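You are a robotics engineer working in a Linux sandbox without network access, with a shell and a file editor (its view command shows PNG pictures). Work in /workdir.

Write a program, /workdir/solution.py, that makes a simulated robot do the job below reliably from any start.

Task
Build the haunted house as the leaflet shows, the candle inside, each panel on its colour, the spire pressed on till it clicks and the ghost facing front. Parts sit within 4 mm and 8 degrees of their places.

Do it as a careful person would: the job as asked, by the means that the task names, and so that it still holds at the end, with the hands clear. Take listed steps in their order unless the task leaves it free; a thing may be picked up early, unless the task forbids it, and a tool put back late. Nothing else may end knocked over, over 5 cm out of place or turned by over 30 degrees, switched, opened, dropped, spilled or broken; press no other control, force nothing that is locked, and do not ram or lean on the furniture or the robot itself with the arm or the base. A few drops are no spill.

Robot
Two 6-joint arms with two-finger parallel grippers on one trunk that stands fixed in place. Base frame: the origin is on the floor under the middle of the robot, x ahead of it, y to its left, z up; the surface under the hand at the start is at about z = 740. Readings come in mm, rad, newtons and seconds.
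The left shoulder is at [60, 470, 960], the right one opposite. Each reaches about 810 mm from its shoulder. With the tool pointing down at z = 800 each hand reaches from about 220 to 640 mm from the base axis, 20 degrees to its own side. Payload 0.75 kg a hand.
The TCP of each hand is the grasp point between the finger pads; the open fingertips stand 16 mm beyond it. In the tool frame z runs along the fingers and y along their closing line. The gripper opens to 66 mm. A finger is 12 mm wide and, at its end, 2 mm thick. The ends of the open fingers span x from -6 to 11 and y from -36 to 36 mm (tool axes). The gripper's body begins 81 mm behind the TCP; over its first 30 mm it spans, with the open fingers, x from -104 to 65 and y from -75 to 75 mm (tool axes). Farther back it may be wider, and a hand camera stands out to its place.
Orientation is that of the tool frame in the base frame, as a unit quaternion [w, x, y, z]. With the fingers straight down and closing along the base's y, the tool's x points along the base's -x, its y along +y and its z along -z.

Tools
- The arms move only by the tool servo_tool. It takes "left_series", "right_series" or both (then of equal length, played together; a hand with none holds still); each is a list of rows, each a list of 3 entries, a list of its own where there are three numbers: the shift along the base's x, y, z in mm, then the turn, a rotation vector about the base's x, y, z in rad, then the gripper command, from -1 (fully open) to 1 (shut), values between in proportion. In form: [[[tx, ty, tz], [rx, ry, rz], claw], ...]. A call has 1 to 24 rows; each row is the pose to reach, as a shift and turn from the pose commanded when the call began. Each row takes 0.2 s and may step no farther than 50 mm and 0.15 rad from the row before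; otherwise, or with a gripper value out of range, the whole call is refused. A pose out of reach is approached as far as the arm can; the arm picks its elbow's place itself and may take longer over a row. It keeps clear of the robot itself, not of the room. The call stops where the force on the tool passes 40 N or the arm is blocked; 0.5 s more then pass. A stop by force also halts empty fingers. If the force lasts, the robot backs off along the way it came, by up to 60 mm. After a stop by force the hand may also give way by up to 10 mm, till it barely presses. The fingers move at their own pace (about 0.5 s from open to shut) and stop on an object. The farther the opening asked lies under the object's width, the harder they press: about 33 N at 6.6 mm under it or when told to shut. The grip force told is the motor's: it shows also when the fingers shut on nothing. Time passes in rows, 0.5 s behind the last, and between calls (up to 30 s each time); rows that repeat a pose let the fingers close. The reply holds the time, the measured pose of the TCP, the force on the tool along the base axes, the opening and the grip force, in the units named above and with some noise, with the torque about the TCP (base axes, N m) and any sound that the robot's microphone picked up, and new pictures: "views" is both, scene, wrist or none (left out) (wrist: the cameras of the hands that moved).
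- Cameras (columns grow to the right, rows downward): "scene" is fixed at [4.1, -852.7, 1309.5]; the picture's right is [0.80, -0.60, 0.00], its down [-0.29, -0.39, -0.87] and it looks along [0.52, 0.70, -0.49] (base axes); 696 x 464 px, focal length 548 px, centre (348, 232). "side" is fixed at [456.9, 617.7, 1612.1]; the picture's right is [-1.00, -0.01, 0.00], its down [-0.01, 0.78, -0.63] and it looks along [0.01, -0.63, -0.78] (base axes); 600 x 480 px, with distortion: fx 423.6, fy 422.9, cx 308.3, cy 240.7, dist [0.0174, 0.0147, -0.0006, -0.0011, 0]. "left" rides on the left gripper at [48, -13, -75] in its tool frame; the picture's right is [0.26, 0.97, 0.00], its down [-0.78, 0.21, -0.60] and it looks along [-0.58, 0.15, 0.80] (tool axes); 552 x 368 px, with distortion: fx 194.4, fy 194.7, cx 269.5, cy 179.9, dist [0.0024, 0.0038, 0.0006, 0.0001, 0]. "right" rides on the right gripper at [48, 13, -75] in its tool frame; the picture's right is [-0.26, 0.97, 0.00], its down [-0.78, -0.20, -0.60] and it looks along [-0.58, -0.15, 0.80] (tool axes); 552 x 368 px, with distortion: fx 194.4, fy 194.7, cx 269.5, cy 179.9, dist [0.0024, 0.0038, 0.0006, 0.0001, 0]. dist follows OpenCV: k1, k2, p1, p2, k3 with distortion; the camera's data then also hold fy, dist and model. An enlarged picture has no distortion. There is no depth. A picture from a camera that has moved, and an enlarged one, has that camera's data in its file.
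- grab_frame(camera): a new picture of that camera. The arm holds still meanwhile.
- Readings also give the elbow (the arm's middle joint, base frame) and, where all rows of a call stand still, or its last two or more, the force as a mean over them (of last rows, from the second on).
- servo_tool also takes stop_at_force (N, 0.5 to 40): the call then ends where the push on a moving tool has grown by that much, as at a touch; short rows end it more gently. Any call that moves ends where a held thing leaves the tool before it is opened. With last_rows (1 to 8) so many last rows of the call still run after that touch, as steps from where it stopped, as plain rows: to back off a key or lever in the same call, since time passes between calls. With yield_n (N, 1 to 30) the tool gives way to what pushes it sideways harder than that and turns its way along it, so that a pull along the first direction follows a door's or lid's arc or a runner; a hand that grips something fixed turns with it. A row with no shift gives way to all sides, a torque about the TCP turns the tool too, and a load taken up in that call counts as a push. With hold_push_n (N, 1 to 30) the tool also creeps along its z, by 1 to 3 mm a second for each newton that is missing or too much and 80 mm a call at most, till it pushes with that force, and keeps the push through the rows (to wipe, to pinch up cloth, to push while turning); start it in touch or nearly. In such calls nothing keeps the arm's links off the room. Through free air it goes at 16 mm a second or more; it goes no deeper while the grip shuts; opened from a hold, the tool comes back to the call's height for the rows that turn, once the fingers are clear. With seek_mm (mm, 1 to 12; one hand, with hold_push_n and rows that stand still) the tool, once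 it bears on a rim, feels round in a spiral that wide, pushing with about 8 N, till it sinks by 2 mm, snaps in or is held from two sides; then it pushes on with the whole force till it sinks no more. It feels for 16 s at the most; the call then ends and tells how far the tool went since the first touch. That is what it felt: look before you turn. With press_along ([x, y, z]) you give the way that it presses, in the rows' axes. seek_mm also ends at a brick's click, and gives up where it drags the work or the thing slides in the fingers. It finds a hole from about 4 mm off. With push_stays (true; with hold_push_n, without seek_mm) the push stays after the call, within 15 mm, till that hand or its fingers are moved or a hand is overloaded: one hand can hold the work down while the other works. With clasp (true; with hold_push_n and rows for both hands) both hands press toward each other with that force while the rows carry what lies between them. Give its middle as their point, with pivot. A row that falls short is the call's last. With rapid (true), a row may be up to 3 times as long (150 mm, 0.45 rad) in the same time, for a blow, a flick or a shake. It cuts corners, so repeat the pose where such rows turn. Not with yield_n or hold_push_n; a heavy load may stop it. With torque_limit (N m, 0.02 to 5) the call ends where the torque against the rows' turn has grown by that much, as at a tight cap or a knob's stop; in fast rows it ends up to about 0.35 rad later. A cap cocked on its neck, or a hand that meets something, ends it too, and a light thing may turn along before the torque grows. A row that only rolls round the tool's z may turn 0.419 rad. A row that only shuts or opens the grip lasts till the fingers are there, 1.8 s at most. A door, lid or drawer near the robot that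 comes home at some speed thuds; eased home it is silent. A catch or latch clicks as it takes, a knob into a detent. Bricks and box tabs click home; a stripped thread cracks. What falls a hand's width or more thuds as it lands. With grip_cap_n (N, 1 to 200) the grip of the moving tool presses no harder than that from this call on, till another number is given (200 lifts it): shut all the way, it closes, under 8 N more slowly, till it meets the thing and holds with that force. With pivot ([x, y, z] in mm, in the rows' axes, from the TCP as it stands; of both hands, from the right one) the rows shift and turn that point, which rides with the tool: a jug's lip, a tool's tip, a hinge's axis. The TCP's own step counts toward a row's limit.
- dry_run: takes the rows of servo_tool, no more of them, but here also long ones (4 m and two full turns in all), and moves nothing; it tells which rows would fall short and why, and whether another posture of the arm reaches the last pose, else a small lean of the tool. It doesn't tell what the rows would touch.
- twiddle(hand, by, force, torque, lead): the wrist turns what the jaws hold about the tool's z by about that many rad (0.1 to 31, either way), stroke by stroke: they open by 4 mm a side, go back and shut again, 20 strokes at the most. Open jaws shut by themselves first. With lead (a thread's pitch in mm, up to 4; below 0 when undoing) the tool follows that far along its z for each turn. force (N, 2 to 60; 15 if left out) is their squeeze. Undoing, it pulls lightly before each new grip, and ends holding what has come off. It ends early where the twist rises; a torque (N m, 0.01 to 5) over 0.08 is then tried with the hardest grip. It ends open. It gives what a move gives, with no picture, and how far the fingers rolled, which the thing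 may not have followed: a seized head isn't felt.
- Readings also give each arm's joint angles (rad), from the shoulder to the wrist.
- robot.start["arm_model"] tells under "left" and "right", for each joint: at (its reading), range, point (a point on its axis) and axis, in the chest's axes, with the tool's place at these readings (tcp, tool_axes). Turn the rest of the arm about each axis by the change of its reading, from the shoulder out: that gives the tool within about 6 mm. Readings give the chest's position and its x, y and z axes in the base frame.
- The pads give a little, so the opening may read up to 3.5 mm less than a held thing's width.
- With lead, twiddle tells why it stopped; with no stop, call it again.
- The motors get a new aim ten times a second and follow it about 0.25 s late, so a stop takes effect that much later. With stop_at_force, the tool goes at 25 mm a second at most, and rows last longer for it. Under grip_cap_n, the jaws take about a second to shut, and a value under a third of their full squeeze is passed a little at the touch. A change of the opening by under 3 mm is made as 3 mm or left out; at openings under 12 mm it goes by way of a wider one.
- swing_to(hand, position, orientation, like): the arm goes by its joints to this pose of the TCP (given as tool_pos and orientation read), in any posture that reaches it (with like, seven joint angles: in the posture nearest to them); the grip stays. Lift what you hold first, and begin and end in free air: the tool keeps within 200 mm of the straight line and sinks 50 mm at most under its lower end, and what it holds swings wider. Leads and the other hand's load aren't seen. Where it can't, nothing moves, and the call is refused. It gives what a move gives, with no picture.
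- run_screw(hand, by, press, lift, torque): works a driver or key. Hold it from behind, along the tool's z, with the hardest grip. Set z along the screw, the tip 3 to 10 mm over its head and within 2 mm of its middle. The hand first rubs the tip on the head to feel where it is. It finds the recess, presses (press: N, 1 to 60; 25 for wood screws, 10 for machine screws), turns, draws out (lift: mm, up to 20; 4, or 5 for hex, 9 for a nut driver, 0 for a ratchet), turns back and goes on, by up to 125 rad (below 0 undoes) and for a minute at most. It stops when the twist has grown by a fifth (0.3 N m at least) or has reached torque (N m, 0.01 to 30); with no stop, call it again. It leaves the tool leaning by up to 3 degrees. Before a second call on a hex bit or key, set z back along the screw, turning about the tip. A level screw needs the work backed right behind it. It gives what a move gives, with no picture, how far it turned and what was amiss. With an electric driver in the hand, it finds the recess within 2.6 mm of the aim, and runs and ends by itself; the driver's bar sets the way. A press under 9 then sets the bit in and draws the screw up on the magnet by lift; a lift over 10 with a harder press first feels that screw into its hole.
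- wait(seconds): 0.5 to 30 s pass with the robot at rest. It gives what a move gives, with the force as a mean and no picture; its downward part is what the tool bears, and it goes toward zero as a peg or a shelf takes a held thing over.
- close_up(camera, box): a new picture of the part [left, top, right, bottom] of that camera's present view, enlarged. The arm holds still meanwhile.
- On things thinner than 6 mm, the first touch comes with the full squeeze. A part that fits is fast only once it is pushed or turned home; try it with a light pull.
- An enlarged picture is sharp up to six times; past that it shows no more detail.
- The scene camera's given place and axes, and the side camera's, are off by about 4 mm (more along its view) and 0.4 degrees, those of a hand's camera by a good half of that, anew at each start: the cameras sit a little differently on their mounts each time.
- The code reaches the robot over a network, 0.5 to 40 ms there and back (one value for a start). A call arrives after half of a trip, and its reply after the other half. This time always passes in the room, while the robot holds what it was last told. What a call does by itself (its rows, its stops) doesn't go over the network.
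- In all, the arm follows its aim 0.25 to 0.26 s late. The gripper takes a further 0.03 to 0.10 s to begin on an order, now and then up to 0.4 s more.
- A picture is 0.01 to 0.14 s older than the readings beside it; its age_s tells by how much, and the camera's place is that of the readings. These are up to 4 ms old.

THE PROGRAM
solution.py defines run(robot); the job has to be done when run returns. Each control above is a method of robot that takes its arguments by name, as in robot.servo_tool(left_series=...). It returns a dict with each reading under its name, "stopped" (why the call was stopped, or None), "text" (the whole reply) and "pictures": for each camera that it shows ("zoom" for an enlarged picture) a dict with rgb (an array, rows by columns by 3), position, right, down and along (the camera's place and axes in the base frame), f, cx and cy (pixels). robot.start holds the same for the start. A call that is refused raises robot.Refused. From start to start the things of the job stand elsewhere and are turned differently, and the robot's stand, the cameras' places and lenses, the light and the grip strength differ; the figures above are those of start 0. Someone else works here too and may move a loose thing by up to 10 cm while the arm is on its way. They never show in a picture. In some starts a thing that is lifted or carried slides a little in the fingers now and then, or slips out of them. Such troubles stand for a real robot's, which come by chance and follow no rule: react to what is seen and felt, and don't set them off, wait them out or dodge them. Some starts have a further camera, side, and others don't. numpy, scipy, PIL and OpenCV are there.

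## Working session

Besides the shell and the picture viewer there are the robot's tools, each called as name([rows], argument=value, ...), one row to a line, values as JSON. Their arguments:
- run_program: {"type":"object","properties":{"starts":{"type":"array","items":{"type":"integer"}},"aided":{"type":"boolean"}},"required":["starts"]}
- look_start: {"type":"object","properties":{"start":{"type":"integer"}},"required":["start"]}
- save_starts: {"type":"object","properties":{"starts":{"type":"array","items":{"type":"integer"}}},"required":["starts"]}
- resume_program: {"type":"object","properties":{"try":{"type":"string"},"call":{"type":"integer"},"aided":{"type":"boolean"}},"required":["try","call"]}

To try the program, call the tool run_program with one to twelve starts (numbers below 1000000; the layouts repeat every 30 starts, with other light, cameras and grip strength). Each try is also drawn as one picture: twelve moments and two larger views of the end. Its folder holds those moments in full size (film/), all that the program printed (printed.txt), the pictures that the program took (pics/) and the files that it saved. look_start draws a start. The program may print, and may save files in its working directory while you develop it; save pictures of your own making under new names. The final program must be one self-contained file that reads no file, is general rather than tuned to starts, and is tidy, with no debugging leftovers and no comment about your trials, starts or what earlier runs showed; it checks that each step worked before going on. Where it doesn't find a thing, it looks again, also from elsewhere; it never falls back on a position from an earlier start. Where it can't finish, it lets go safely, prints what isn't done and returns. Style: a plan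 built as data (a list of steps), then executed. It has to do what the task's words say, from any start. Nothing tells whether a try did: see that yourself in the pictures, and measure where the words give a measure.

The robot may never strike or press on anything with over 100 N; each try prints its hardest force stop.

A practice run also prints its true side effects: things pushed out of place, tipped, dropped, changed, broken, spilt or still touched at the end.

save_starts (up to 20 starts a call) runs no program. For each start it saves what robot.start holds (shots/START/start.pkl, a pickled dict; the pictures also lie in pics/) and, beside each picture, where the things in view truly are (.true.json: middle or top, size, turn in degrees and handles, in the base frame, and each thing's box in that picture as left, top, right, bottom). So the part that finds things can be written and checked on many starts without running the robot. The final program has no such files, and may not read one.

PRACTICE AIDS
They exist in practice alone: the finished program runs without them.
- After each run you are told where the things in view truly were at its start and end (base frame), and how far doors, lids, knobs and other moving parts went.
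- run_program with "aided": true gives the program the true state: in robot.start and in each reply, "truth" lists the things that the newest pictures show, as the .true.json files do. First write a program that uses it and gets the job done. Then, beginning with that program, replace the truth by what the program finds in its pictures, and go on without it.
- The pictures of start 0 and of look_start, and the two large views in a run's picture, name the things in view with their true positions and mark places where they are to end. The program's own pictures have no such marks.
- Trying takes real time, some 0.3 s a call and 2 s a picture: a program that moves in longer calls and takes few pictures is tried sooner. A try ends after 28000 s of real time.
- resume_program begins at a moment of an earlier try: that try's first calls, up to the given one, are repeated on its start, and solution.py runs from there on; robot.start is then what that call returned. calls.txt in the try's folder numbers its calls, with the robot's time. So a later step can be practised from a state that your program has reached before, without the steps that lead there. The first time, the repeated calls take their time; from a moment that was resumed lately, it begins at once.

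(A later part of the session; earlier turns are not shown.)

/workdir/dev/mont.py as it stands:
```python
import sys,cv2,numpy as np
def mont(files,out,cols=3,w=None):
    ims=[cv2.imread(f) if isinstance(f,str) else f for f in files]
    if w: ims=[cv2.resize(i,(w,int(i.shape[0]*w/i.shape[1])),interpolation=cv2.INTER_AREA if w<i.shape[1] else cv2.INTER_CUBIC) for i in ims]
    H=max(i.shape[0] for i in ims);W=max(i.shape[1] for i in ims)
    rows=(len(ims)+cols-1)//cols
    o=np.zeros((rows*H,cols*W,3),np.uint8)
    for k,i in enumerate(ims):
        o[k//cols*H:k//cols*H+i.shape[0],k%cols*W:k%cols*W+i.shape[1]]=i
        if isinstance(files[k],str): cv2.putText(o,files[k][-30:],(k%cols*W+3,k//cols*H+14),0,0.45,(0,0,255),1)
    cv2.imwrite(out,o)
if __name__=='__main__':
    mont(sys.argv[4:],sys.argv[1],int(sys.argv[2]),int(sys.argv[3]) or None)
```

View /workdir/v/a.png

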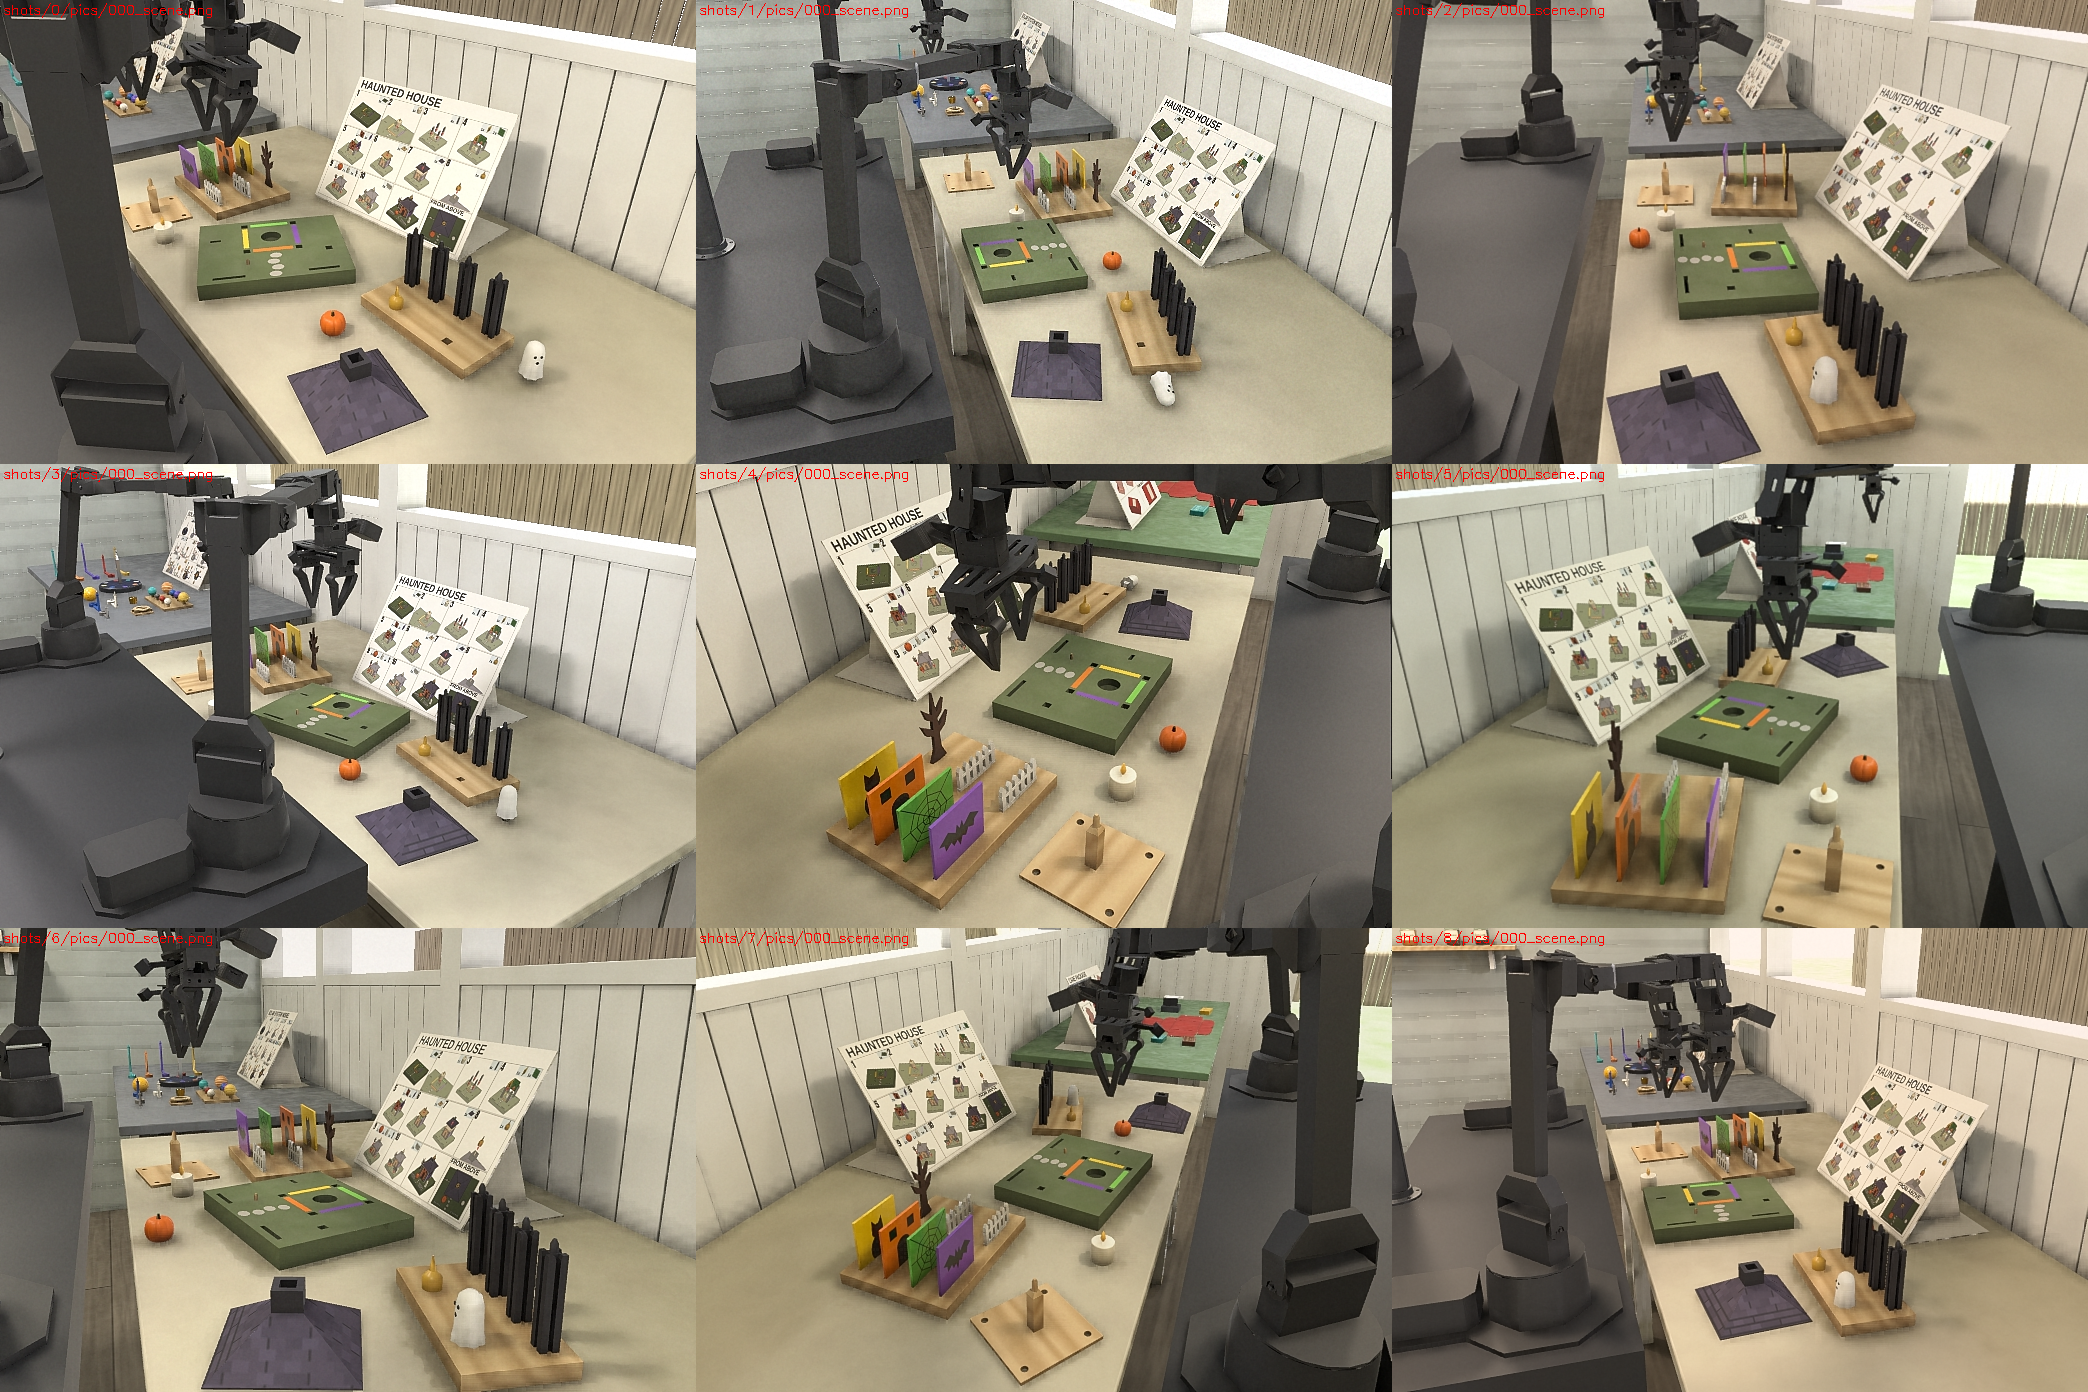

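```bash
cd /workdir; python3 - <<'E'
import json,pickle,numpy as np
for s in range(40):
    d=pickle.load(open(f'shots/{s}/start.pkl','rb'))
    T={}
    for c in ['scene','side','left','right']:
        try:
            for t in json.load(open(f'shots/{s}/pics/000_{c}.true.json'))['things']:
                T[(t['name'],tuple(t['centre']))]=t
        except Exception as e: pass
    P=d['pictures']
    print(s,[k for k in ['side'] if k in P],P['scene']['position'],P['scene']['f'],P['left']['f'],d['left_tool_pos'],d['right_tool_pos'],d['chest position'],len(T))
    print('    ',' '.join(f"{t['name'].split()[-2][:3]}{t['name'].split()[-1][:3]}({t['centre'][0]:.0f},{t['centre'][1]:.0f},{t['yaw']:.0f}"+(f",t{t['tilt']}" if t['tilt']>3 else '')+")" for t in T.values()), T[list(T)[0]]['foot_top_z'])
E
```

```text
0 ['side'] [   4.1 -852.7 1309.5] 548.3 194.4 [277.3, 86.4, 1082.6] [307.9, -175.8, 1070.2] [-0.0, 0.0, 960.1] 16
     houbas(445,-40,-25) batcan(304,161,-84) corpos(587,-282,-89) corpos(588,-340,-89) corpos(590,-398,-89) corpos(591,-456,-89) doopan(546,362,-91) batpan(450,364,-91) catpan(594,362,-91) webpan(498,363,-91) ceipla(331,291,-96) houroo(353,-418,167) bartre(595,238,-91) litgho(579,-542,-34) picfen(451,240,-91) picfen(523,239,-91) [740.0, 783.0]
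1 ['side'] [  106.6 -1265.4  1457.7] 637.4 194.4 [347.3, 693.8, 1044.3] [356.5, -219.4, 1037.6] [0.2, 0.0, 960.0] 16
     houbas(413,-73,88) batcan(456,117,-112) corpos(627,-316,-101) corpos(616,-373,-101) corpos(605,-429,-101) corpos(594,-486,-101) doopan(627,276,-89) batpan(531,275,-89) catpan(675,277,-89) webpan(579,276,-89) ceipla(391,416,-93) houroo(380,-444,-110) bartre(679,153,-89) litgho(523,-555,172,t97) picfen(535,151,-89) picfen(607,152,-89) [740.0, 783.0]
2 ['side'] [ 317.  -915.7 1215.7] 560.1 194.4 [365.4, 204.3, 1026.9] [339.4, -100.9, 1025.1] [-0.0, 0.1, 960.0] 16
     houbas(447,-37,-91) batcan(328,182,171) corpos(554,-246,-86) corpos(558,-304,-86) corpos(562,-362,-86) corpos(566,-420,-86) doopan(580,396,-102) batpan(486,416,-102) catpan(627,387,-102) webpan(533,406,-102) ceipla(334,375,-94) houroo(322,-397,-168) bartre(605,265,-102) litgho(498,-395,-86) picfen(464,294,-102) picfen(534,279,-102) [740.0, 783.0]
3 ['side'] [ -227.8 -1141.   1352.4] 637.4 194.4 [329.4, 131.8, 1040.5] [354.3, -222.2, 1072.3] [-0.0, -0.0, 959.9] 16
     houbas(474,-57,-70) batcan(280,124,-93) corpos(601,-284,-95) corpos(596,-342,-95) corpos(590,-399,-95) corpos(585,-457,-95) doopan(565,348,-97) batpan(470,359,-97) catpan(613,342,-97) webpan(517,353,-97) ceipla(338,343,-3) houroo(370,-473,81) bartre(601,219,-97) litgho(514,-540,-147) picfen(458,235,-97) picfen(529,227,-97) [740.0, 783.0]
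4 ['side'] [ 203.   827.1 1304.4] 580.6 194.4 [466.5, 299.4, 992.6] [276.0, -88.3, 1057.6] [-0.1, 0.1, 960.0] 16
     houbas(459,-9,84) batcan(333,218,50) corpos(632,-273,-98) corpos(624,-330,-98) corpos(615,-387,-98) corpos(607,-445,-98) doopan(573,397,-101) batpan(479,416,-101) catpan(621,388,-101) webpan(526,406,-101) ceipla(330,358,-103) houroo(408,-344,-173) bartre(599,266,-101) litgho(513,-510,-8,t97) picfen(458,294,-101) picfen(528,280,-101) [740.0, 783.0]
5 ['side'] [ 339.2  924.  1195.1] 574.6 194.4 [434.3, 265.6, 991.1] [370.1, -660.4, 1046.5] [0.2, -0.1, 960.0] 16
     houbas(529,35,-104) batcan(383,261,61) corpos(620,-178,-90) corpos(620,-236,-90) corpos(620,-294,-90) corpos(620,-352,-90) doopan(591,423,-82) batpan(496,409,-82) catpan(638,430,-82) webpan(543,416,-82) ceipla(357,403,178) houroo(401,-374,-138) bartre(659,308,-82) litgho(578,-439,37) picfen(516,287,-82) picfen(587,297,-82) [740.0, 783.0]
6 ['side'] [ 225.  -993.6 1095.7] 637.4 194.4 [336.3, 111.1, 999.0] [325.6, -139.9, 1037.1] [-0.1, -0.1, 960.2] 16
     houbas(486,-90,-78) batcan(325,113,-28) corpos(624,-375,-100) corpos(615,-432,-100) corpos(605,-489,-100) corpos(595,-546,-100) doopan(568,301,-89) batpan(472,298,-89) catpan(616,302,-89) webpan(520,299,-89) ceipla(328,243,-80) houroo(373,-427,-111) bartre(621,178,-89) litgho(534,-506,-100) picfen(477,175,-89) picfen(549,176,-89) [740.0, 783.0]
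7 ['side'] [ 167.5  898.  1260.3] 516.8 194.4 [327.6, 134.1, 1007.8] [387.7, -155.8, 981.7] [-0.2, 0.0, 960.0] 16
     houbas(423,6,81) batcan(311,235,11) corpos(581,-215,-75) corpos(596,-271,-75) corpos(611,-327,-75) corpos(626,-383,-75) doopan(589,371,-93) batpan(493,376,-93) catpan(637,368,-93) webpan(541,374,-93) ceipla(356,415,-34) houroo(321,-391,-91) bartre(632,244,-93) litgho(554,-372,-75) picfen(488,253,-93) picfen(560,248,-93) [740.0, 783.0]
8 ['side'] [  113.7 -1247.2  1302. ] 637.4 194.4 [333.0, 120.9, 983.4] [359.3, -213.5, 1054.9] [-0.1, -0.1, 959.9] 16
     houbas(401,-45,-2) batcan(287,132,-107) corpos(577,-325,-92) corpos(575,-383,-92) corpos(572,-441,-92) corpos(570,-499,-92) doopan(557,303,-85) batpan(462,294,-85) catpan(605,307,-85) webpan(510,298,-85) ceipla(352,385,93) houroo(372,-403,2) bartre(618,183,-85) litgho(504,-467,-92) picfen(475,171,-85) picfen(546,177,-85) [740.0, 783.0]
9 ['side'] [  70.1 -901.4 1113.8] 637.4 194.4 [323.6, 144.3, 1000.6] [361.3, -210.3, 1041.9] [-0.1, -0.2, 959.9] 16
     houbas(430,-14,176) batcan(318,169,-89) corpos(521,-206,-90) corpos(520,-264,-90) corpos(520,-322,-90) corpos(520,-380,-90) doopan(506,346,-89) batpan(410,343,-89) catpan(554,347,-89) webpan(458,344,-89) ceipla(286,366,84) houroo(316,-360,-96) bartre(560,223,-89) litgho(519,-465,-1) picfen(416,219,-89) picfen(488,221,-89) [740.0, 783.0]
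10 ['side'] [ 330.6 -975.3 1228.5] 549.2 194.4 [430.1, 749.0, 955.0] [376.6, -181.5, 991.1] [-0.0, 0.3, 960.0] 16
     houbas(503,-66,174) batcan(466,174,97) corpos(620,-278,-90) corpos(620,-336,-90) corpos(620,-394,-90) corpos(620,-452,-90) doopan(629,325,-87) batpan(533,320,-87) catpan(677,327,-87) webpan(581,322,-87) ceipla(388,342,-73) houroo(409,-467,-144) bartre(686,203,-87) litgho(553,-423,-90) picfen(542,196,-87) picfen(614,200,-87) [740.0, 783.0]
11 ['side'] [ 218.3  852.  1235. ] 537.0 194.4 [336.7, 109.9, 1037.8] [392.7, -142.4, 960.4] [-0.0, -0.1, 959.9] 16
     houbas(498,-22,14) batcan(290,238,50) corpos(603,-253,-80) corpos(613,-310,-80) corpos(623,-367,-80) corpos(633,-424,-80) doopan(556,367,-93) batpan(461,373,-93) catpan(604,364,-93) webpan(509,370,-93) ceipla(328,357,-84) houroo(356,-398,159) bartre(599,240,-93) litgho(562,-407,-80) picfen(455,249,-93) picfen(527,245,-93) [740.0, 783.0]
12 ['side'] [ 155.2  895.6 1129.7] 626.9 194.4 [317.4, 157.4, 1033.2] [333.8, -117.3, 1035.4] [-0.1, -0.0, 960.0] 16
     houbas(515,15,-87) batcan(476,211,86) corpos(620,-178,-90) corpos(620,-236,-90) corpos(620,-294,-90) corpos(620,-352,-90) doopan(593,472,-87) batpan(497,466,-87) catpan(641,475,-87) webpan(545,469,-87) ceipla(380,401,-79) houroo(406,-304,-21) bartre(651,351,-87) litgho(447,-449,-36) picfen(507,343,-87) picfen(579,347,-87) [740.0, 783.0]
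13 ['side'] [ 245.5 -903.6 1282.2] 518.1 194.4 [313.4, 165.2, 1066.5] [278.3, -81.3, 962.1] [0.1, -0.1, 959.9] 16
     houbas(493,27,-91) batcan(288,150,-86) corpos(594,-211,-90) corpos(594,-269,-90) corpos(594,-327,-90) corpos(594,-385,-90) doopan(535,379,-89) batpan(439,377,-89) catpan(583,381,-89) webpan(487,378,-89) ceipla(307,337,-171) houroo(365,-317,-142) bartre(588,257,-89) litgho(406,-470,-118) picfen(444,253,-89) picfen(516,255,-89) [740.0, 783.0]
14 ['side'] [ 139.   942.1 1107.6] 629.8 194.4 [311.7, 169.3, 1083.6] [348.8, -60.8, 1005.0] [0.0, 0.1, 960.1] 16
     houbas(433,92,-170) batcan(385,317,-138) corpos(606,-186,-115) corpos(582,-238,-115) corpos(557,-291,-115) corpos(533,-344,-115) doopan(564,452,-93) batpan(468,457,-93) catpan(612,450,-93) webpan(516,455,-93) ceipla(332,446,-94) houroo(329,-332,83) bartre(608,326,-93) litgho(484,-289,-115) picfen(464,333,-93) picfen(536,329,-93) [740.0, 783.0]
15 ['side'] [ 266.2 -985.6 1184. ] 612.1 194.4 [336.4, 111.7, 1046.9] [314.1, -163.0, 1057.5] [0.0, -0.1, 959.8] 16
     houbas(472,-2,86) batcan(293,155,-72) corpos(564,-252,-88) corpos(566,-310,-88) corpos(568,-368,-88) corpos(570,-426,-88) doopan(549,362,-82) batpan(454,349,-82) catpan(597,369,-82) webpan(501,356,-82) ceipla(322,383,-86) houroo(356,-434,159) bartre(616,246,-82) litgho(502,-400,-88) picfen(473,227,-82) picfen(544,236,-82) [740.0, 783.0]
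16 ['side'] [ 303.1 -934.3 1214.3] 545.8 194.4 [320.3, 151.2, 1059.8] [339.3, -100.3, 998.8] [0.0, -0.2, 960.3] 16
     houbas(506,-20,-102) batcan(370,185,90) corpos(570,-228,-90) corpos(570,-286,-90) corpos(570,-344,-90) corpos(570,-402,-90) doopan(567,401,-87) batpan(471,396,-87) catpan(615,404,-87) webpan(519,398,-87) ceipla(330,365,-98) houroo(355,-333,106) bartre(624,280,-87) litgho(420,-469,69) picfen(481,272,-87) picfen(553,276,-87) [740.0, 783.0]
17 ['side'] [ 239.4 -884.4 1268.4] 522.3 194.4 [264.5, 118.8, 1072.5] [313.8, -164.9, 1040.8] [0.2, -0.0, 960.0] 16
     houbas(464,-4,-153) batcan(317,240,-154) corpos(520,-225,-93) corpos(517,-283,-93) corpos(514,-341,-93) corpos(512,-399,-93) doopan(546,373,-89) batpan(450,370,-89) catpan(594,374,-89) webpan(498,371,-89) ceipla(339,362,82) houroo(323,-398,-1) bartre(599,250,-89) litgho(619,-441,55) picfen(455,247,-89) picfen(527,248,-89) [740.0, 783.0]
18 ['side'] [ 255.2  996.5 1167.2] 637.4 194.4 [416.1, 382.6, 1040.3] [352.3, -29.3, 958.4] [-0.0, 0.3, 960.1] 16
     houbas(472,84,-97) batcan(305,223,130) corpos(567,-162,-73) corpos(583,-218,-73) corpos(600,-274,-73) corpos(617,-329,-73) doopan(576,499,-93) batpan(480,504,-93) catpan(624,496,-93) webpan(528,501,-93) ceipla(326,466,80) houroo(343,-235,-140) bartre(619,372,-93) litgho(544,-321,-73) picfen(475,380,-93) picfen(547,376,-93) [740.0, 783.0]
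19 ['side'] [ 248.4  727.2 1298.9] 515.0 194.4 [278.9, 78.6, 1075.9] [376.8, -181.7, 1006.1] [-0.0, -0.1, 959.9] 16
     houbas(426,-73,-3) batcan(397,121,178) corpos(602,-323,-79) corpos(613,-380,-79) corpos(625,-436,-79) corpos(636,-493,-79) doopan(561,285,-89) batpan(465,284,-89) catpan(609,286,-89) webpan(513,285,-89) ceipla(336,240,-84) houroo(349,-412,-115) bartre(613,162,-89) litgho(565,-478,-79) picfen(469,160,-89) picfen(541,161,-89) [740.0, 783.0]
20 ['side'] [ 108.5 -969.9 1214.8] 637.4 194.4 [345.0, 76.2, 990.2] [343.8, -238.7, 1071.9] [-0.2, 0.0, 959.9] 16
     houbas(419,-81,176) batcan(359,164,-87) corpos(548,-293,-85) corpos(553,-351,-85) corpos(559,-409,-85) corpos(564,-467,-85) doopan(513,250,-89) batpan(417,249,-89) catpan(561,250,-89) webpan(465,250,-89) ceipla(297,382,159) houroo(348,-386,-1) bartre(564,126,-89) litgho(591,-541,179) picfen(420,125,-89) picfen(492,126,-89) [740.0, 783.0]
21 ['side'] [  42.8  817.7 1135.7] 613.1 194.4 [315.6, 160.8, 1091.3] [329.5, -710.5, 948.9] [0.1, 0.1, 959.9] 16
     houbas(503,-8,-111) batcan(305,110,88) corpos(597,-222,-90) corpos(597,-280,-90) corpos(597,-338,-90) corpos(597,-396,-90) doopan(550,396,-87) batpan(454,390,-87) catpan(597,398,-87) webpan(502,393,-87) ceipla(327,361,-84) houroo(375,-430,-72) bartre(607,275,-87) litgho(584,-478,59) picfen(463,266,-87) picfen(535,270,-87) [740.0, 783.0]
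22 ['side'] [ 230.8  974.6 1101.2] 637.4 194.4 [356.2, 219.7, 1005.2] [273.8, -96.2, 1070.3] [-0.0, -0.0, 959.9] 16
     houbas(497,52,104) batcan(321,290,-83) corpos(575,-209,-92) corpos(573,-267,-92) corpos(570,-325,-92) corpos(568,-383,-92) doopan(571,447,-96) batpan(475,456,-96) catpan(619,442,-96) webpan(523,451,-96) ceipla(345,459,-180) houroo(379,-413,-92) bartre(609,319,-96) litgho(502,-351,-92) picfen(466,333,-96) picfen(537,326,-96) [740.0, 783.0]
23 ['side'] [ 264.3 1156.  1325.6] 637.4 194.4 [257.8, 770.2, 988.3] [289.3, -19.9, 1036.3] [-0.1, 0.1, 960.1] 16
     houbas(433,100,-18) batcan(382,355,-36) corpos(601,-114,-92) corpos(599,-172,-92) corpos(596,-230,-92) corpos(594,-288,-92) doopan(571,511,-93) batpan(475,516,-93) catpan(619,509,-93) webpan(523,513,-93) ceipla(342,494,-90) houroo(336,-272,-97) bartre(616,385,-93) litgho(473,-381,-115) picfen(472,392,-93) picfen(544,388,-93) [740.0, 783.0]
24 ['side'] [  19.3 -796.3 1228.6] 581.0 194.4 [310.6, 170.0, 1091.2] [279.9, -76.8, 1046.2] [-0.2, 0.1, 960.0] 16
     houbas(445,2,-1) batcan(313,177,-91) corpos(571,-257,-87) corpos(574,-315,-87) corpos(576,-373,-87) corpos(579,-431,-87) doopan(508,402,-93) batpan(412,406,-93) catpan(556,399,-93) webpan(460,404,-93) ceipla(278,355,-76) houroo(342,-349,98) bartre(552,275,-93) litgho(511,-405,-87) picfen(408,282,-93) picfen(480,279,-93) [740.0, 783.0]
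25 ['side'] [ 248.2 -935.5 1234.1] 548.9 194.4 [362.8, 209.2, 1052.8] [330.9, -125.7, 1023.0] [0.2, 0.1, 960.0] 16
     houbas(424,2,-159) batcan(354,237,-90) corpos(631,-237,-118) corpos(604,-288,-118) corpos(577,-339,-118) corpos(549,-391,-118) doopan(534,404,-84) batpan(438,394,-84) catpan(581,409,-84) webpan(486,399,-84) ceipla(320,342,3) houroo(346,-434,0) bartre(597,286,-84) litgho(623,-478,72) picfen(453,271,-84) picfen(525,278,-84) [740.0, 783.0]
26 ['side'] [ 253.7 -917.  1121.5] 611.2 194.4 [321.0, 149.5, 1027.9] [320.4, -151.3, 1054.8] [-0.0, 0.2, 959.9] 16
     houbas(504,-2,2) batcan(414,221,159) corpos(646,-202,-101) corpos(635,-259,-101) corpos(624,-315,-101) corpos(613,-372,-101) doopan(620,329,-92) batpan(524,333,-92) catpan(668,327,-92) webpan(572,331,-92) ceipla(384,468,-160) houroo(396,-354,30) bartre(666,203,-92) litgho(521,-435,168,t97) picfen(522,209,-92) picfen(594,206,-92) [740.0, 783.0]
27 ['side'] [  78.8 1273.8 1492. ] 637.4 194.4 [366.1, 202.8, 1046.2] [329.9, -128.0, 1000.6] [-0.1, -0.0, 960.1] 16
     houbas(492,88,-6) batcan(332,331,47) corpos(624,-115,-96) corpos(618,-173,-96) corpos(612,-230,-96) corpos(606,-288,-96) doopan(589,478,-89) batpan(493,477,-89) catpan(637,479,-89) webpan(541,477,-89) ceipla(333,512,-153) houroo(365,-156,-108) bartre(642,355,-89) litgho(500,-357,178) picfen(498,353,-89) picfen(570,354,-89) [740.0, 783.0]
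28 ['side'] [ 165.9  829.3 1265.4] 523.2 194.4 [323.9, 144.2, 1027.9] [422.1, -759.8, 957.5] [-0.1, 0.2, 959.9] 16
     houbas(501,-8,-70) batcan(316,204,-87) corpos(580,-240,-85) corpos(585,-298,-85) corpos(590,-356,-85) corpos(595,-414,-85) doopan(546,410,-77) batpan(453,387,-77) catpan(593,421,-77) webpan(500,399,-77) ceipla(321,342,80) houroo(356,-334,-16) bartre(624,301,-77) litgho(525,-390,-85) picfen(484,267,-77) picfen(554,284,-77) [740.0, 783.0]
29 ['side'] [ 143.8  881.9 1125.6] 613.3 194.4 [326.8, 136.2, 1048.5] [321.5, -148.1, 1056.1] [-0.1, 0.2, 960.0] 16
     houbas(512,-25,101) batcan(321,147,160) corpos(570,-265,-85) corpos(576,-323,-85) corpos(581,-380,-85) corpos(587,-438,-85) doopan(533,380,-74) batpan(441,354,-74) catpan(580,393,-74) webpan(487,367,-74) ceipla(307,380,92) houroo(354,-313,55) bartre(616,274,-74) litgho(535,-520,-167,t97) picfen(477,235,-74) picfen(546,255,-74) [740.0, 783.0]
30 ['side'] [  -40.  -1232.2  1347. ] 637.4 194.4 [274.0, 96.3, 1073.4] [378.9, -232.9, 1035.3] [-0.1, -0.1, 959.9] 16
     houbas(445,-40,-25) batcan(304,161,-84) corpos(587,-282,-89) corpos(588,-340,-89) corpos(590,-398,-89) corpos(591,-456,-89) doopan(546,362,-91) batpan(450,364,-91) catpan(594,362,-91) webpan(498,363,-91) ceipla(331,291,-96) houroo(353,-418,167) bartre(595,238,-91) litgho(579,-542,-34) picfen(451,240,-91) picfen(523,239,-91) [740.0, 783.0]
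31 ['side'] [  13.9 -940.8 1124.7] 637.4 194.4 [333.4, 118.5, 1025.9] [370.6, -194.3, 1032.5] [0.0, -0.2, 960.1] 16
     houbas(413,-73,88) batcan(456,117,-112) corpos(627,-316,-101) corpos(616,-373,-101) corpos(605,-429,-101) corpos(594,-486,-101) doopan(627,276,-89) batpan(531,275,-89) catpan(675,277,-89) webpan(579,276,-89) ceipla(391,416,-93) houroo(380,-444,-110) bartre(679,153,-89) litgho(523,-555,172,t97) picfen(535,151,-89) picfen(607,152,-89) [740.0, 783.0]
32 ['side'] [ 295.3 -904.5 1238.1] 544.3 194.4 [364.4, 205.8, 1012.0] [344.4, -81.7, 1009.3] [0.0, -0.0, 960.0] 16
     houbas(447,-37,-91) batcan(328,182,171) corpos(554,-246,-86) corpos(558,-304,-86) corpos(562,-362,-86) corpos(566,-420,-86) doopan(580,396,-102) batpan(486,416,-102) catpan(627,387,-102) webpan(533,406,-102) ceipla(334,375,-94) houroo(322,-397,-168) bartre(605,265,-102) litgho(498,-395,-86) picfen(464,294,-102) picfen(534,279,-102) [740.0, 783.0]
33 ['side'] [  96.3  800.3 1191.4] 581.9 194.4 [327.6, 136.2, 1022.4] [308.1, -175.0, 1086.6] [0.1, 0.0, 960.1] 16
     houbas(474,-57,-70) batcan(280,123,-93) corpos(601,-284,-95) corpos(596,-342,-95) corpos(590,-400,-95) corpos(585,-457,-95) doopan(565,348,-97) batpan(470,359,-97) catpan(613,342,-97) webpan(517,353,-97) ceipla(338,343,-3) houroo(370,-473,81) bartre(601,219,-97) litgho(514,-540,-147) picfen(458,235,-97) picfen(529,227,-97) [740.0, 783.0]
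34 ['side'] [ 163.9 -968.6 1071.2] 637.4 194.4 [354.6, 220.7, 994.9] [333.3, -118.4, 994.7] [-0.1, -0.0, 960.0] 16
     houbas(459,-9,84) batcan(333,218,50) corpos(632,-273,-98) corpos(624,-330,-98) corpos(615,-388,-98) corpos(607,-445,-98) doopan(574,397,-101) batpan(479,416,-101) catpan(621,388,-101) webpan(527,406,-101) ceipla(330,358,-103) houroo(408,-344,-173) bartre(599,265,-101) litgho(513,-511,-8,t97) picfen(458,294,-101) picfen(528,279,-101) [740.0, 783.0]
35 ['side'] [ -15.1 -970.8 1211.9] 637.4 194.4 [421.2, 300.0, 989.9] [368.6, -659.4, 993.1] [-0.1, 0.1, 959.9] 16
     houbas(529,35,-104) batcan(383,261,61) corpos(620,-178,-90) corpos(620,-236,-90) corpos(620,-294,-90) corpos(620,-352,-90) doopan(591,423,-82) batpan(496,409,-82) catpan(638,430,-82) webpan(543,416,-82) ceipla(357,403,178) houroo(401,-374,-138) bartre(659,308,-82) litgho(578,-439,37) picfen(516,287,-82) picfen(587,297,-82) [740.0, 783.0]
36 ['side'] [  96.7 -935.8 1153. ] 630.3 194.4 [325.1, 140.6, 1034.9] [322.3, -147.2, 1008.0] [0.3, 0.0, 960.2] 16
     houbas(486,-90,-78) batcan(325,113,-28) corpos(624,-375,-100) corpos(615,-432,-100) corpos(605,-489,-100) corpos(595,-546,-100) doopan(568,301,-89) batpan(472,298,-89) catpan(616,302,-89) webpan(520,299,-89) ceipla(328,243,-80) houroo(373,-427,-111) bartre(621,178,-89) litgho(534,-506,-100) picfen(477,175,-89) picfen(549,176,-89) [740.0, 783.0]
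37 ['side'] [  35.3 -814.5 1234.9] 630.0 194.4 [366.1, 202.8, 1003.0] [330.8, -125.3, 1019.0] [0.0, -0.3, 959.9] 16
     houbas(423,6,81) batcan(311,234,11) corpos(581,-215,-75) corpos(596,-271,-75) corpos(611,-327,-75) corpos(626,-383,-75) doopan(589,371,-93) batpan(493,376,-93) catpan(637,368,-93) webpan(541,373,-93) ceipla(356,415,-34) houroo(321,-391,-91) bartre(632,244,-93) litgho(554,-372,-75) picfen(488,252,-93) picfen(560,248,-93) [740.0, 783.0]
38 ['side'] [  143.3 -1220.5  1400.7] 637.4 194.4 [333.0, 121.3, 1015.5] [369.3, -195.5, 985.0] [0.1, -0.1, 959.9] 16
     houbas(401,-45,-2) batcan(287,132,-107) corpos(577,-325,-92) corpos(575,-383,-92) corpos(572,-441,-92) corpos(570,-499,-92) doopan(557,302,-85) batpan(462,294,-85) catpan(605,306,-85) webpan(510,298,-85) ceipla(352,385,93) houroo(371,-403,2) bartre(618,183,-85) litgho(504,-467,-92) picfen(475,171,-85) picfen(546,177,-85) [740.0, 783.0]
39 ['side'] [ 234.  -946.6 1137.3] 637.4 194.4 [278.0, 84.4, 1052.8] [325.2, -139.0, 1002.3] [0.0, 0.1, 959.9] 16
     houbas(430,-14,176) batcan(318,169,-89) corpos(521,-206,-90) corpos(520,-264,-90) corpos(520,-322,-90) corpos(520,-380,-90) doopan(506,346,-89) batpan(410,343,-89) catpan(554,347,-89) webpan(458,344,-89) ceipla(286,366,84) houroo(316,-360,-96) bartre(560,223,-89) litgho(519,-465,-1) picfen(416,219,-89) picfen(488,221,-89) [740.0, 783.0]
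```

```bash
cd /workdir; cat > solution.py <<'E'
import numpy as np, cv2
def run(robot):
    def z(cam,box,name):
        r=robot.close_up(camera=cam,box=box)
        p=r['pictures']['zoom']
        print(name,{k:(v if k!='rgb' else v.shape) for k,v in p.items()}, r['time_s'])
        cv2.imwrite(name+'.png',p['rgb'][:,:,::-1])
    z('scene',[310,70,530,260],'leaf')
    z('scene',[330,70,430,150],'leaf_a')
    z('scene',[410,90,520,170],'leaf_b')
    z('scene',[320,120,430,200],'leaf_c')
    z('scene',[400,140,510,220],'leaf_d')
    z('scene',[310,160,420,240],'leaf_e')
    z('scene',[390,185,500,265],'leaf_f')
    z('scene',[190,205,365,310],'base')
    z('scene',[355,220,560,390],'rack')
    z('scene',[110,130,300,250],'rack2')
    z('side',[240,195,390,315],'sbase')
    z('side',[215,305,415,455],'srack2')
    z('side',[245,105,380,200],'srack')
    r=robot.wait(seconds=0.5)
    print(r['text'])
    print(r.keys())
E
```

```text
(no output)
```

run_program(starts=[0], aided=true)

```text
start 0: the program crashed; ended at 0 s after 1 calls; force stops 0; side effects: none; picture: runs/003_start0/film.png
truly, at the start (base frame, mm): haunted house base middle [445.0, -40.0, 761.0], turned -25.0 degrees; battery candle middle [304.0, 161.0, 767.0], turned -84.0 degrees; corner post middle [587.0, -282.0, 810.0], turned -89.0 degrees; corner post middle [588.0, -340.0, 810.0], turned -89.0 degrees; corner post middle [590.0, -398.0, 810.0], turned -89.0 degrees; corner post middle [591.0, -456.0, 810.0], turned -89.0 degrees; door panel middle [546.0, 362.0, 795.0], turned -91.0 degrees; bat panel middle [450.0, 364.0, 795.0], turned -91.0 degrees; cat panel middle [594.0, 362.0, 795.0], turned -91.0 degrees; web panel middle [498.0, 363.0, 795.0], turned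 -91.0 degrees; ceiling plate middle [331.0, 291.0, 784.0], turned -96.0 degrees; house roof middle [353.0, -418.0, 775.0], turned 167.0 degrees; bare tree middle [595.0, 238.0, 811.0], turned -91.0 degrees; little ghost middle [579.0, -542.0, 773.0], turned -34.0 degrees; picket fence middle [451.0, 240.0, 773.0], turned -91.0 degrees; picket fence middle [523.0, 239.0, 773.0], turned -91.0 degrees
truly, at the end (base frame, mm): haunted house base middle [445.0, -40.0, 761.0], turned -25.0 degrees; battery candle middle [304.0, 161.0, 767.0], turned -84.0 degrees; corner post middle [587.0, -282.0, 810.0], turned -89.0 degrees; corner post middle [588.0, -340.0, 810.0], turned -89.0 degrees; corner post middle [590.0, -398.0, 810.0], turned -89.0 degrees; corner post middle [591.0, -456.0, 810.0], turned -89.0 degrees; door panel middle [546.0, 362.0, 795.0], turned -91.0 degrees; bat panel middle [450.0, 364.0, 795.0], turned -91.0 degrees; cat panel middle [594.0, 362.0, 795.0], turned -91.0 degrees; web panel middle [498.0, 363.0, 795.0], turned -91.0 degrees; ceiling plate middle [331.0, 291.0, 784.0], turned -96.0 degrees; house roof middle [353.0, -418.0, 775.0], turned 167.0 degrees; bare tree middle [595.0, 238.0, 811.0], turned -91.0 degrees; little ghost middle [579.0, -542.0, 773.0], turned -34.0 degrees; picket fence middle [451.0, 240.0, 773.0], turned -91.0 degrees; picket fence middle [523.0, 239.0, 773.0], turned -91.0 degrees
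Traceback (most recent call last):
  File "solution.py", line 8, in run
    z('scene',[310,70,530,260],'leaf')
    ~^^^^^^^^^^^^^^^^^^^^^^^^^^^^^^^^^
  File "solution.py", line 6, in z
    print(name,{k:(v if k!='rgb' else v.shape) for k,v in p.items()}, r['time_s'])
                                                                      ~^^^^^^^^^^
KeyError: 'time_s'
```

```bash
cd /workdir; sed -i "s/, r\['time_s'\])/, r.keys())/" solution.py; ls runs/003_start0 runs/003_start0/*
```

```text
runs/003_start0/calls.txt
runs/003_start0/film.png
runs/003_start0/printed.txt
runs/003_start0/solution.py

runs/003_start0:
calls.txt
film
film.png
pics
printed.txt
solution.py

runs/003_start0/film:
00_0s.png
01_0s.png
02_0s.png
03_0s.png
04_0s.png
05_0s.png
06_0s.png
07_0s.png
08_0s.png
09_0s.png
10_0s.png
11_0s.png

runs/003_start0/pics:
000_left.json
000_left.png
000_right.json
000_right.png
000_scene.json
000_scene.png
000_side.json
000_side.png
001_zoom.json
001_zoom.png
```

run_program(starts=[0], aided=true)

```text
start 0: the program ran to its end; ended at 2 s after 14 calls; force stops 0; side effects: none; picture: runs/004_start0/film.png
truly, at the start (base frame, mm): haunted house base middle [445.0, -40.0, 761.0], turned -25.0 degrees; battery candle middle [304.0, 161.0, 767.0], turned -84.0 degrees; corner post middle [587.0, -282.0, 810.0], turned -89.0 degrees; corner post middle [588.0, -340.0, 810.0], turned -89.0 degrees; corner post middle [590.0, -398.0, 810.0], turned -89.0 degrees; corner post middle [591.0, -456.0, 810.0], turned -89.0 degrees; door panel middle [546.0, 362.0, 795.0], turned -91.0 degrees; bat panel middle [450.0, 364.0, 795.0], turned -91.0 degrees; cat panel middle [594.0, 362.0, 795.0], turned -91.0 degrees; web panel middle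 [498.0, 363.0, 795.0], turned -91.0 degrees; ceiling plate middle [331.0, 291.0, 784.0], turned -96.0 degrees; house roof middle [353.0, -418.0, 775.0], turned 167.0 degrees; bare tree middle [595.0, 238.0, 811.0], turned -91.0 degrees; little ghost middle [579.0, -542.0, 773.0], turned -34.0 degrees; picket fence middle [451.0, 240.0, 773.0], turned -91.0 degrees; picket fence middle [523.0, 239.0, 773.0], turned -91.0 degrees
truly, at the end (base frame, mm): haunted house base middle [445.0, -40.0, 761.0], turned -25.0 degrees; battery candle middle [304.0, 161.0, 767.0], turned -84.0 degrees; corner post middle [587.0, -282.0, 810.0], turned -89.0 degrees; corner post middle [588.0, -340.0, 810.0], turned -89.0 degrees; corner post middle [590.0, -398.0, 810.0], turned -89.0 degrees; corner post middle [591.0, -456.0, 810.0], turned -89.0 degrees; door panel middle [546.0, 362.0, 795.0], turned -91.0 degrees; bat panel middle [450.0, 364.0, 795.0], turned -91.0 degrees; cat panel middle [594.0, 362.0, 795.0], turned -91.0 degrees; web panel middle [498.0, 363.0, 795.0], turned -91.0 degrees; ceiling plate middle [331.0, 291.0, 784.0], turned -96.0 degrees; house roof middle [353.0, -418.0, 775.0], turned 167.0 degrees; bare tree middle [595.0, 238.0, 811.0], turned -91.0 degrees; little ghost middle [579.0, -542.0, 773.0], turned -34.0 degrees; picket fence middle [451.0, 240.0, 773.0], turned -91.0 degrees; picket fence middle [523.0, 239.0, 773.0], turned -91.0 degrees
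-0.4854]), 'f': 2008.5, 'cx': 871.8, 'cy': 385.9, 'age_s': 0.082, 'rgb': (464, 696, 3)} dict_keys(['stopped', 'text', '3.66 times; it has an f, cx and cy of its own', 'truth', 'pictures'])
sbase {'position': array([ 456.9,  617.7, 1612.1]), 'right': array([-0.9999, -0.0115,  0.    ]), 'down': array([-0.0089,  0.7775, -0.6288]), 'along': array([ 0.0072, -0.6287, -0.7776]), 'f': 1687.3, 'cx': 273.1, 'cy': 182.2, 'age_s': 0.09, 'rgb': (479, 600, 3)} dict_keys(['stopped', 'text', '3.98 times; it has an f, cx and cy of its own', 'truth', 'pictures'])
srack2 {'position': array([ 456.9,  617.7, 1612.1]), 'right': array([-0.9999, -0.0115,  0.    ]), 'down': array([-0.0089,  0.7775, -0.6288]), 'along': array([ 0.0072, -0.6287, -0.7776]), 'f': 1272.3, 'cx': 279.6, 'cy': -178.3, 'age_s': 0.063, 'rgb': (479, 600, 3)} dict_keys(['stopped', 'text', '3.00 times; it has an f, cx and cy of its own', 'truth', 'pictures'])
srack {'position': array([ 456.9,  617.7, 1612.1]), 'right': array([-0.9999, -0.0115,  0.    ]), 'down': array([-0.0089,  0.7775, -0.6288]), 'along': array([ 0.0072, -0.6287, -0.7776]), 'f': 1884.5, 'cx': 281.1, 'cy': 631.3, 'age_s': 0.103, 'rgb': (479, 600, 3)} dict_keys(['stopped', 'text', '4.45 times; it has an f, cx and cy of its own', 'truth', 'pictures'])
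time_s: 1.6
left_tool_pos: [277.3, 86.4, 1082.8]
left_orientation: [-0.003, 0.0, 1.0, 0.006]
left_ft_force: [-0.6, 1.9, -1.2]
left_mean force: [-0.73, 1.72, -1.3]
left_wrist_torque: [-0.08, -0.05, 0.0]
left_opening: 66.1
left_grip_force: 0.0
left_joint angles: [1.056, 0.312, 0.0, 1.073, 0.0, 1.77, 1.054]
left_elbow: [133.0, 341.1, 1227.1]
right_tool_pos: [308.0, -175.7, 1070.4]
right_orientation: [-0.003, 0.0, 1.0, -0.004]
right_ft_force: [-0.7, -1.2, 0.4]
right_mean force: [-0.6, -0.66, -0.81]
right_wrist_torque: [0.02, -0.03, 0.02]
right_opening: 66.1
right_grip_force: 0.0
right_joint angles: [0.871, 0.094, 0.0, 1.421, -0.002, 1.639, 0.869]
right_elbow: [116.0, -402.9, 1252.9]
chest position: [-0.0, 0.0, 960.1]
chest axes: [[1.0, 0.0, 0.0], [0.0, 1.0, 0.0], [0.0, 0.0, 1.0]]
dict_keys(['stopped', 'text', 'time_s', 'left_tool_pos', 'left_orientation', 'left_ft_force', 'left_mean force', 'left_wrist_torque', 'left_opening', 'left_grip_force', 'left_joint angles', 'left_elbow', 'right_tool_pos', 'right_orientation', 'right_ft_force', 'right_mean force', 'right_wrist_torque', 'right_opening', 'right_grip_force', 'right_joint angles', 'right_elbow', 'chest position', 'chest axes', 'truth', 'pictures'])
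```

```bash
cd /workdir; ls runs/004_start0; cd runs/004_start0; python3 ../../dev/mont.py ../../v/a.png 3 0 leaf_a.png leaf_b.png leaf.png leaf_c.png leaf_d.png base.png leaf_e.png leaf_f.png rack.png; python3 ../../dev/mont.py ../../v/b.png 2 0 rack2.png sbase.png srack2.png srack.png
```

```text
base.png
calls.txt
film
film.png
leaf.png
leaf_a.png
leaf_b.png
leaf_c.png
leaf_d.png
leaf_e.png
leaf_f.png
pics
printed.txt
rack.png
rack2.png
sbase.png
solution.py
srack.png
srack2.png
```

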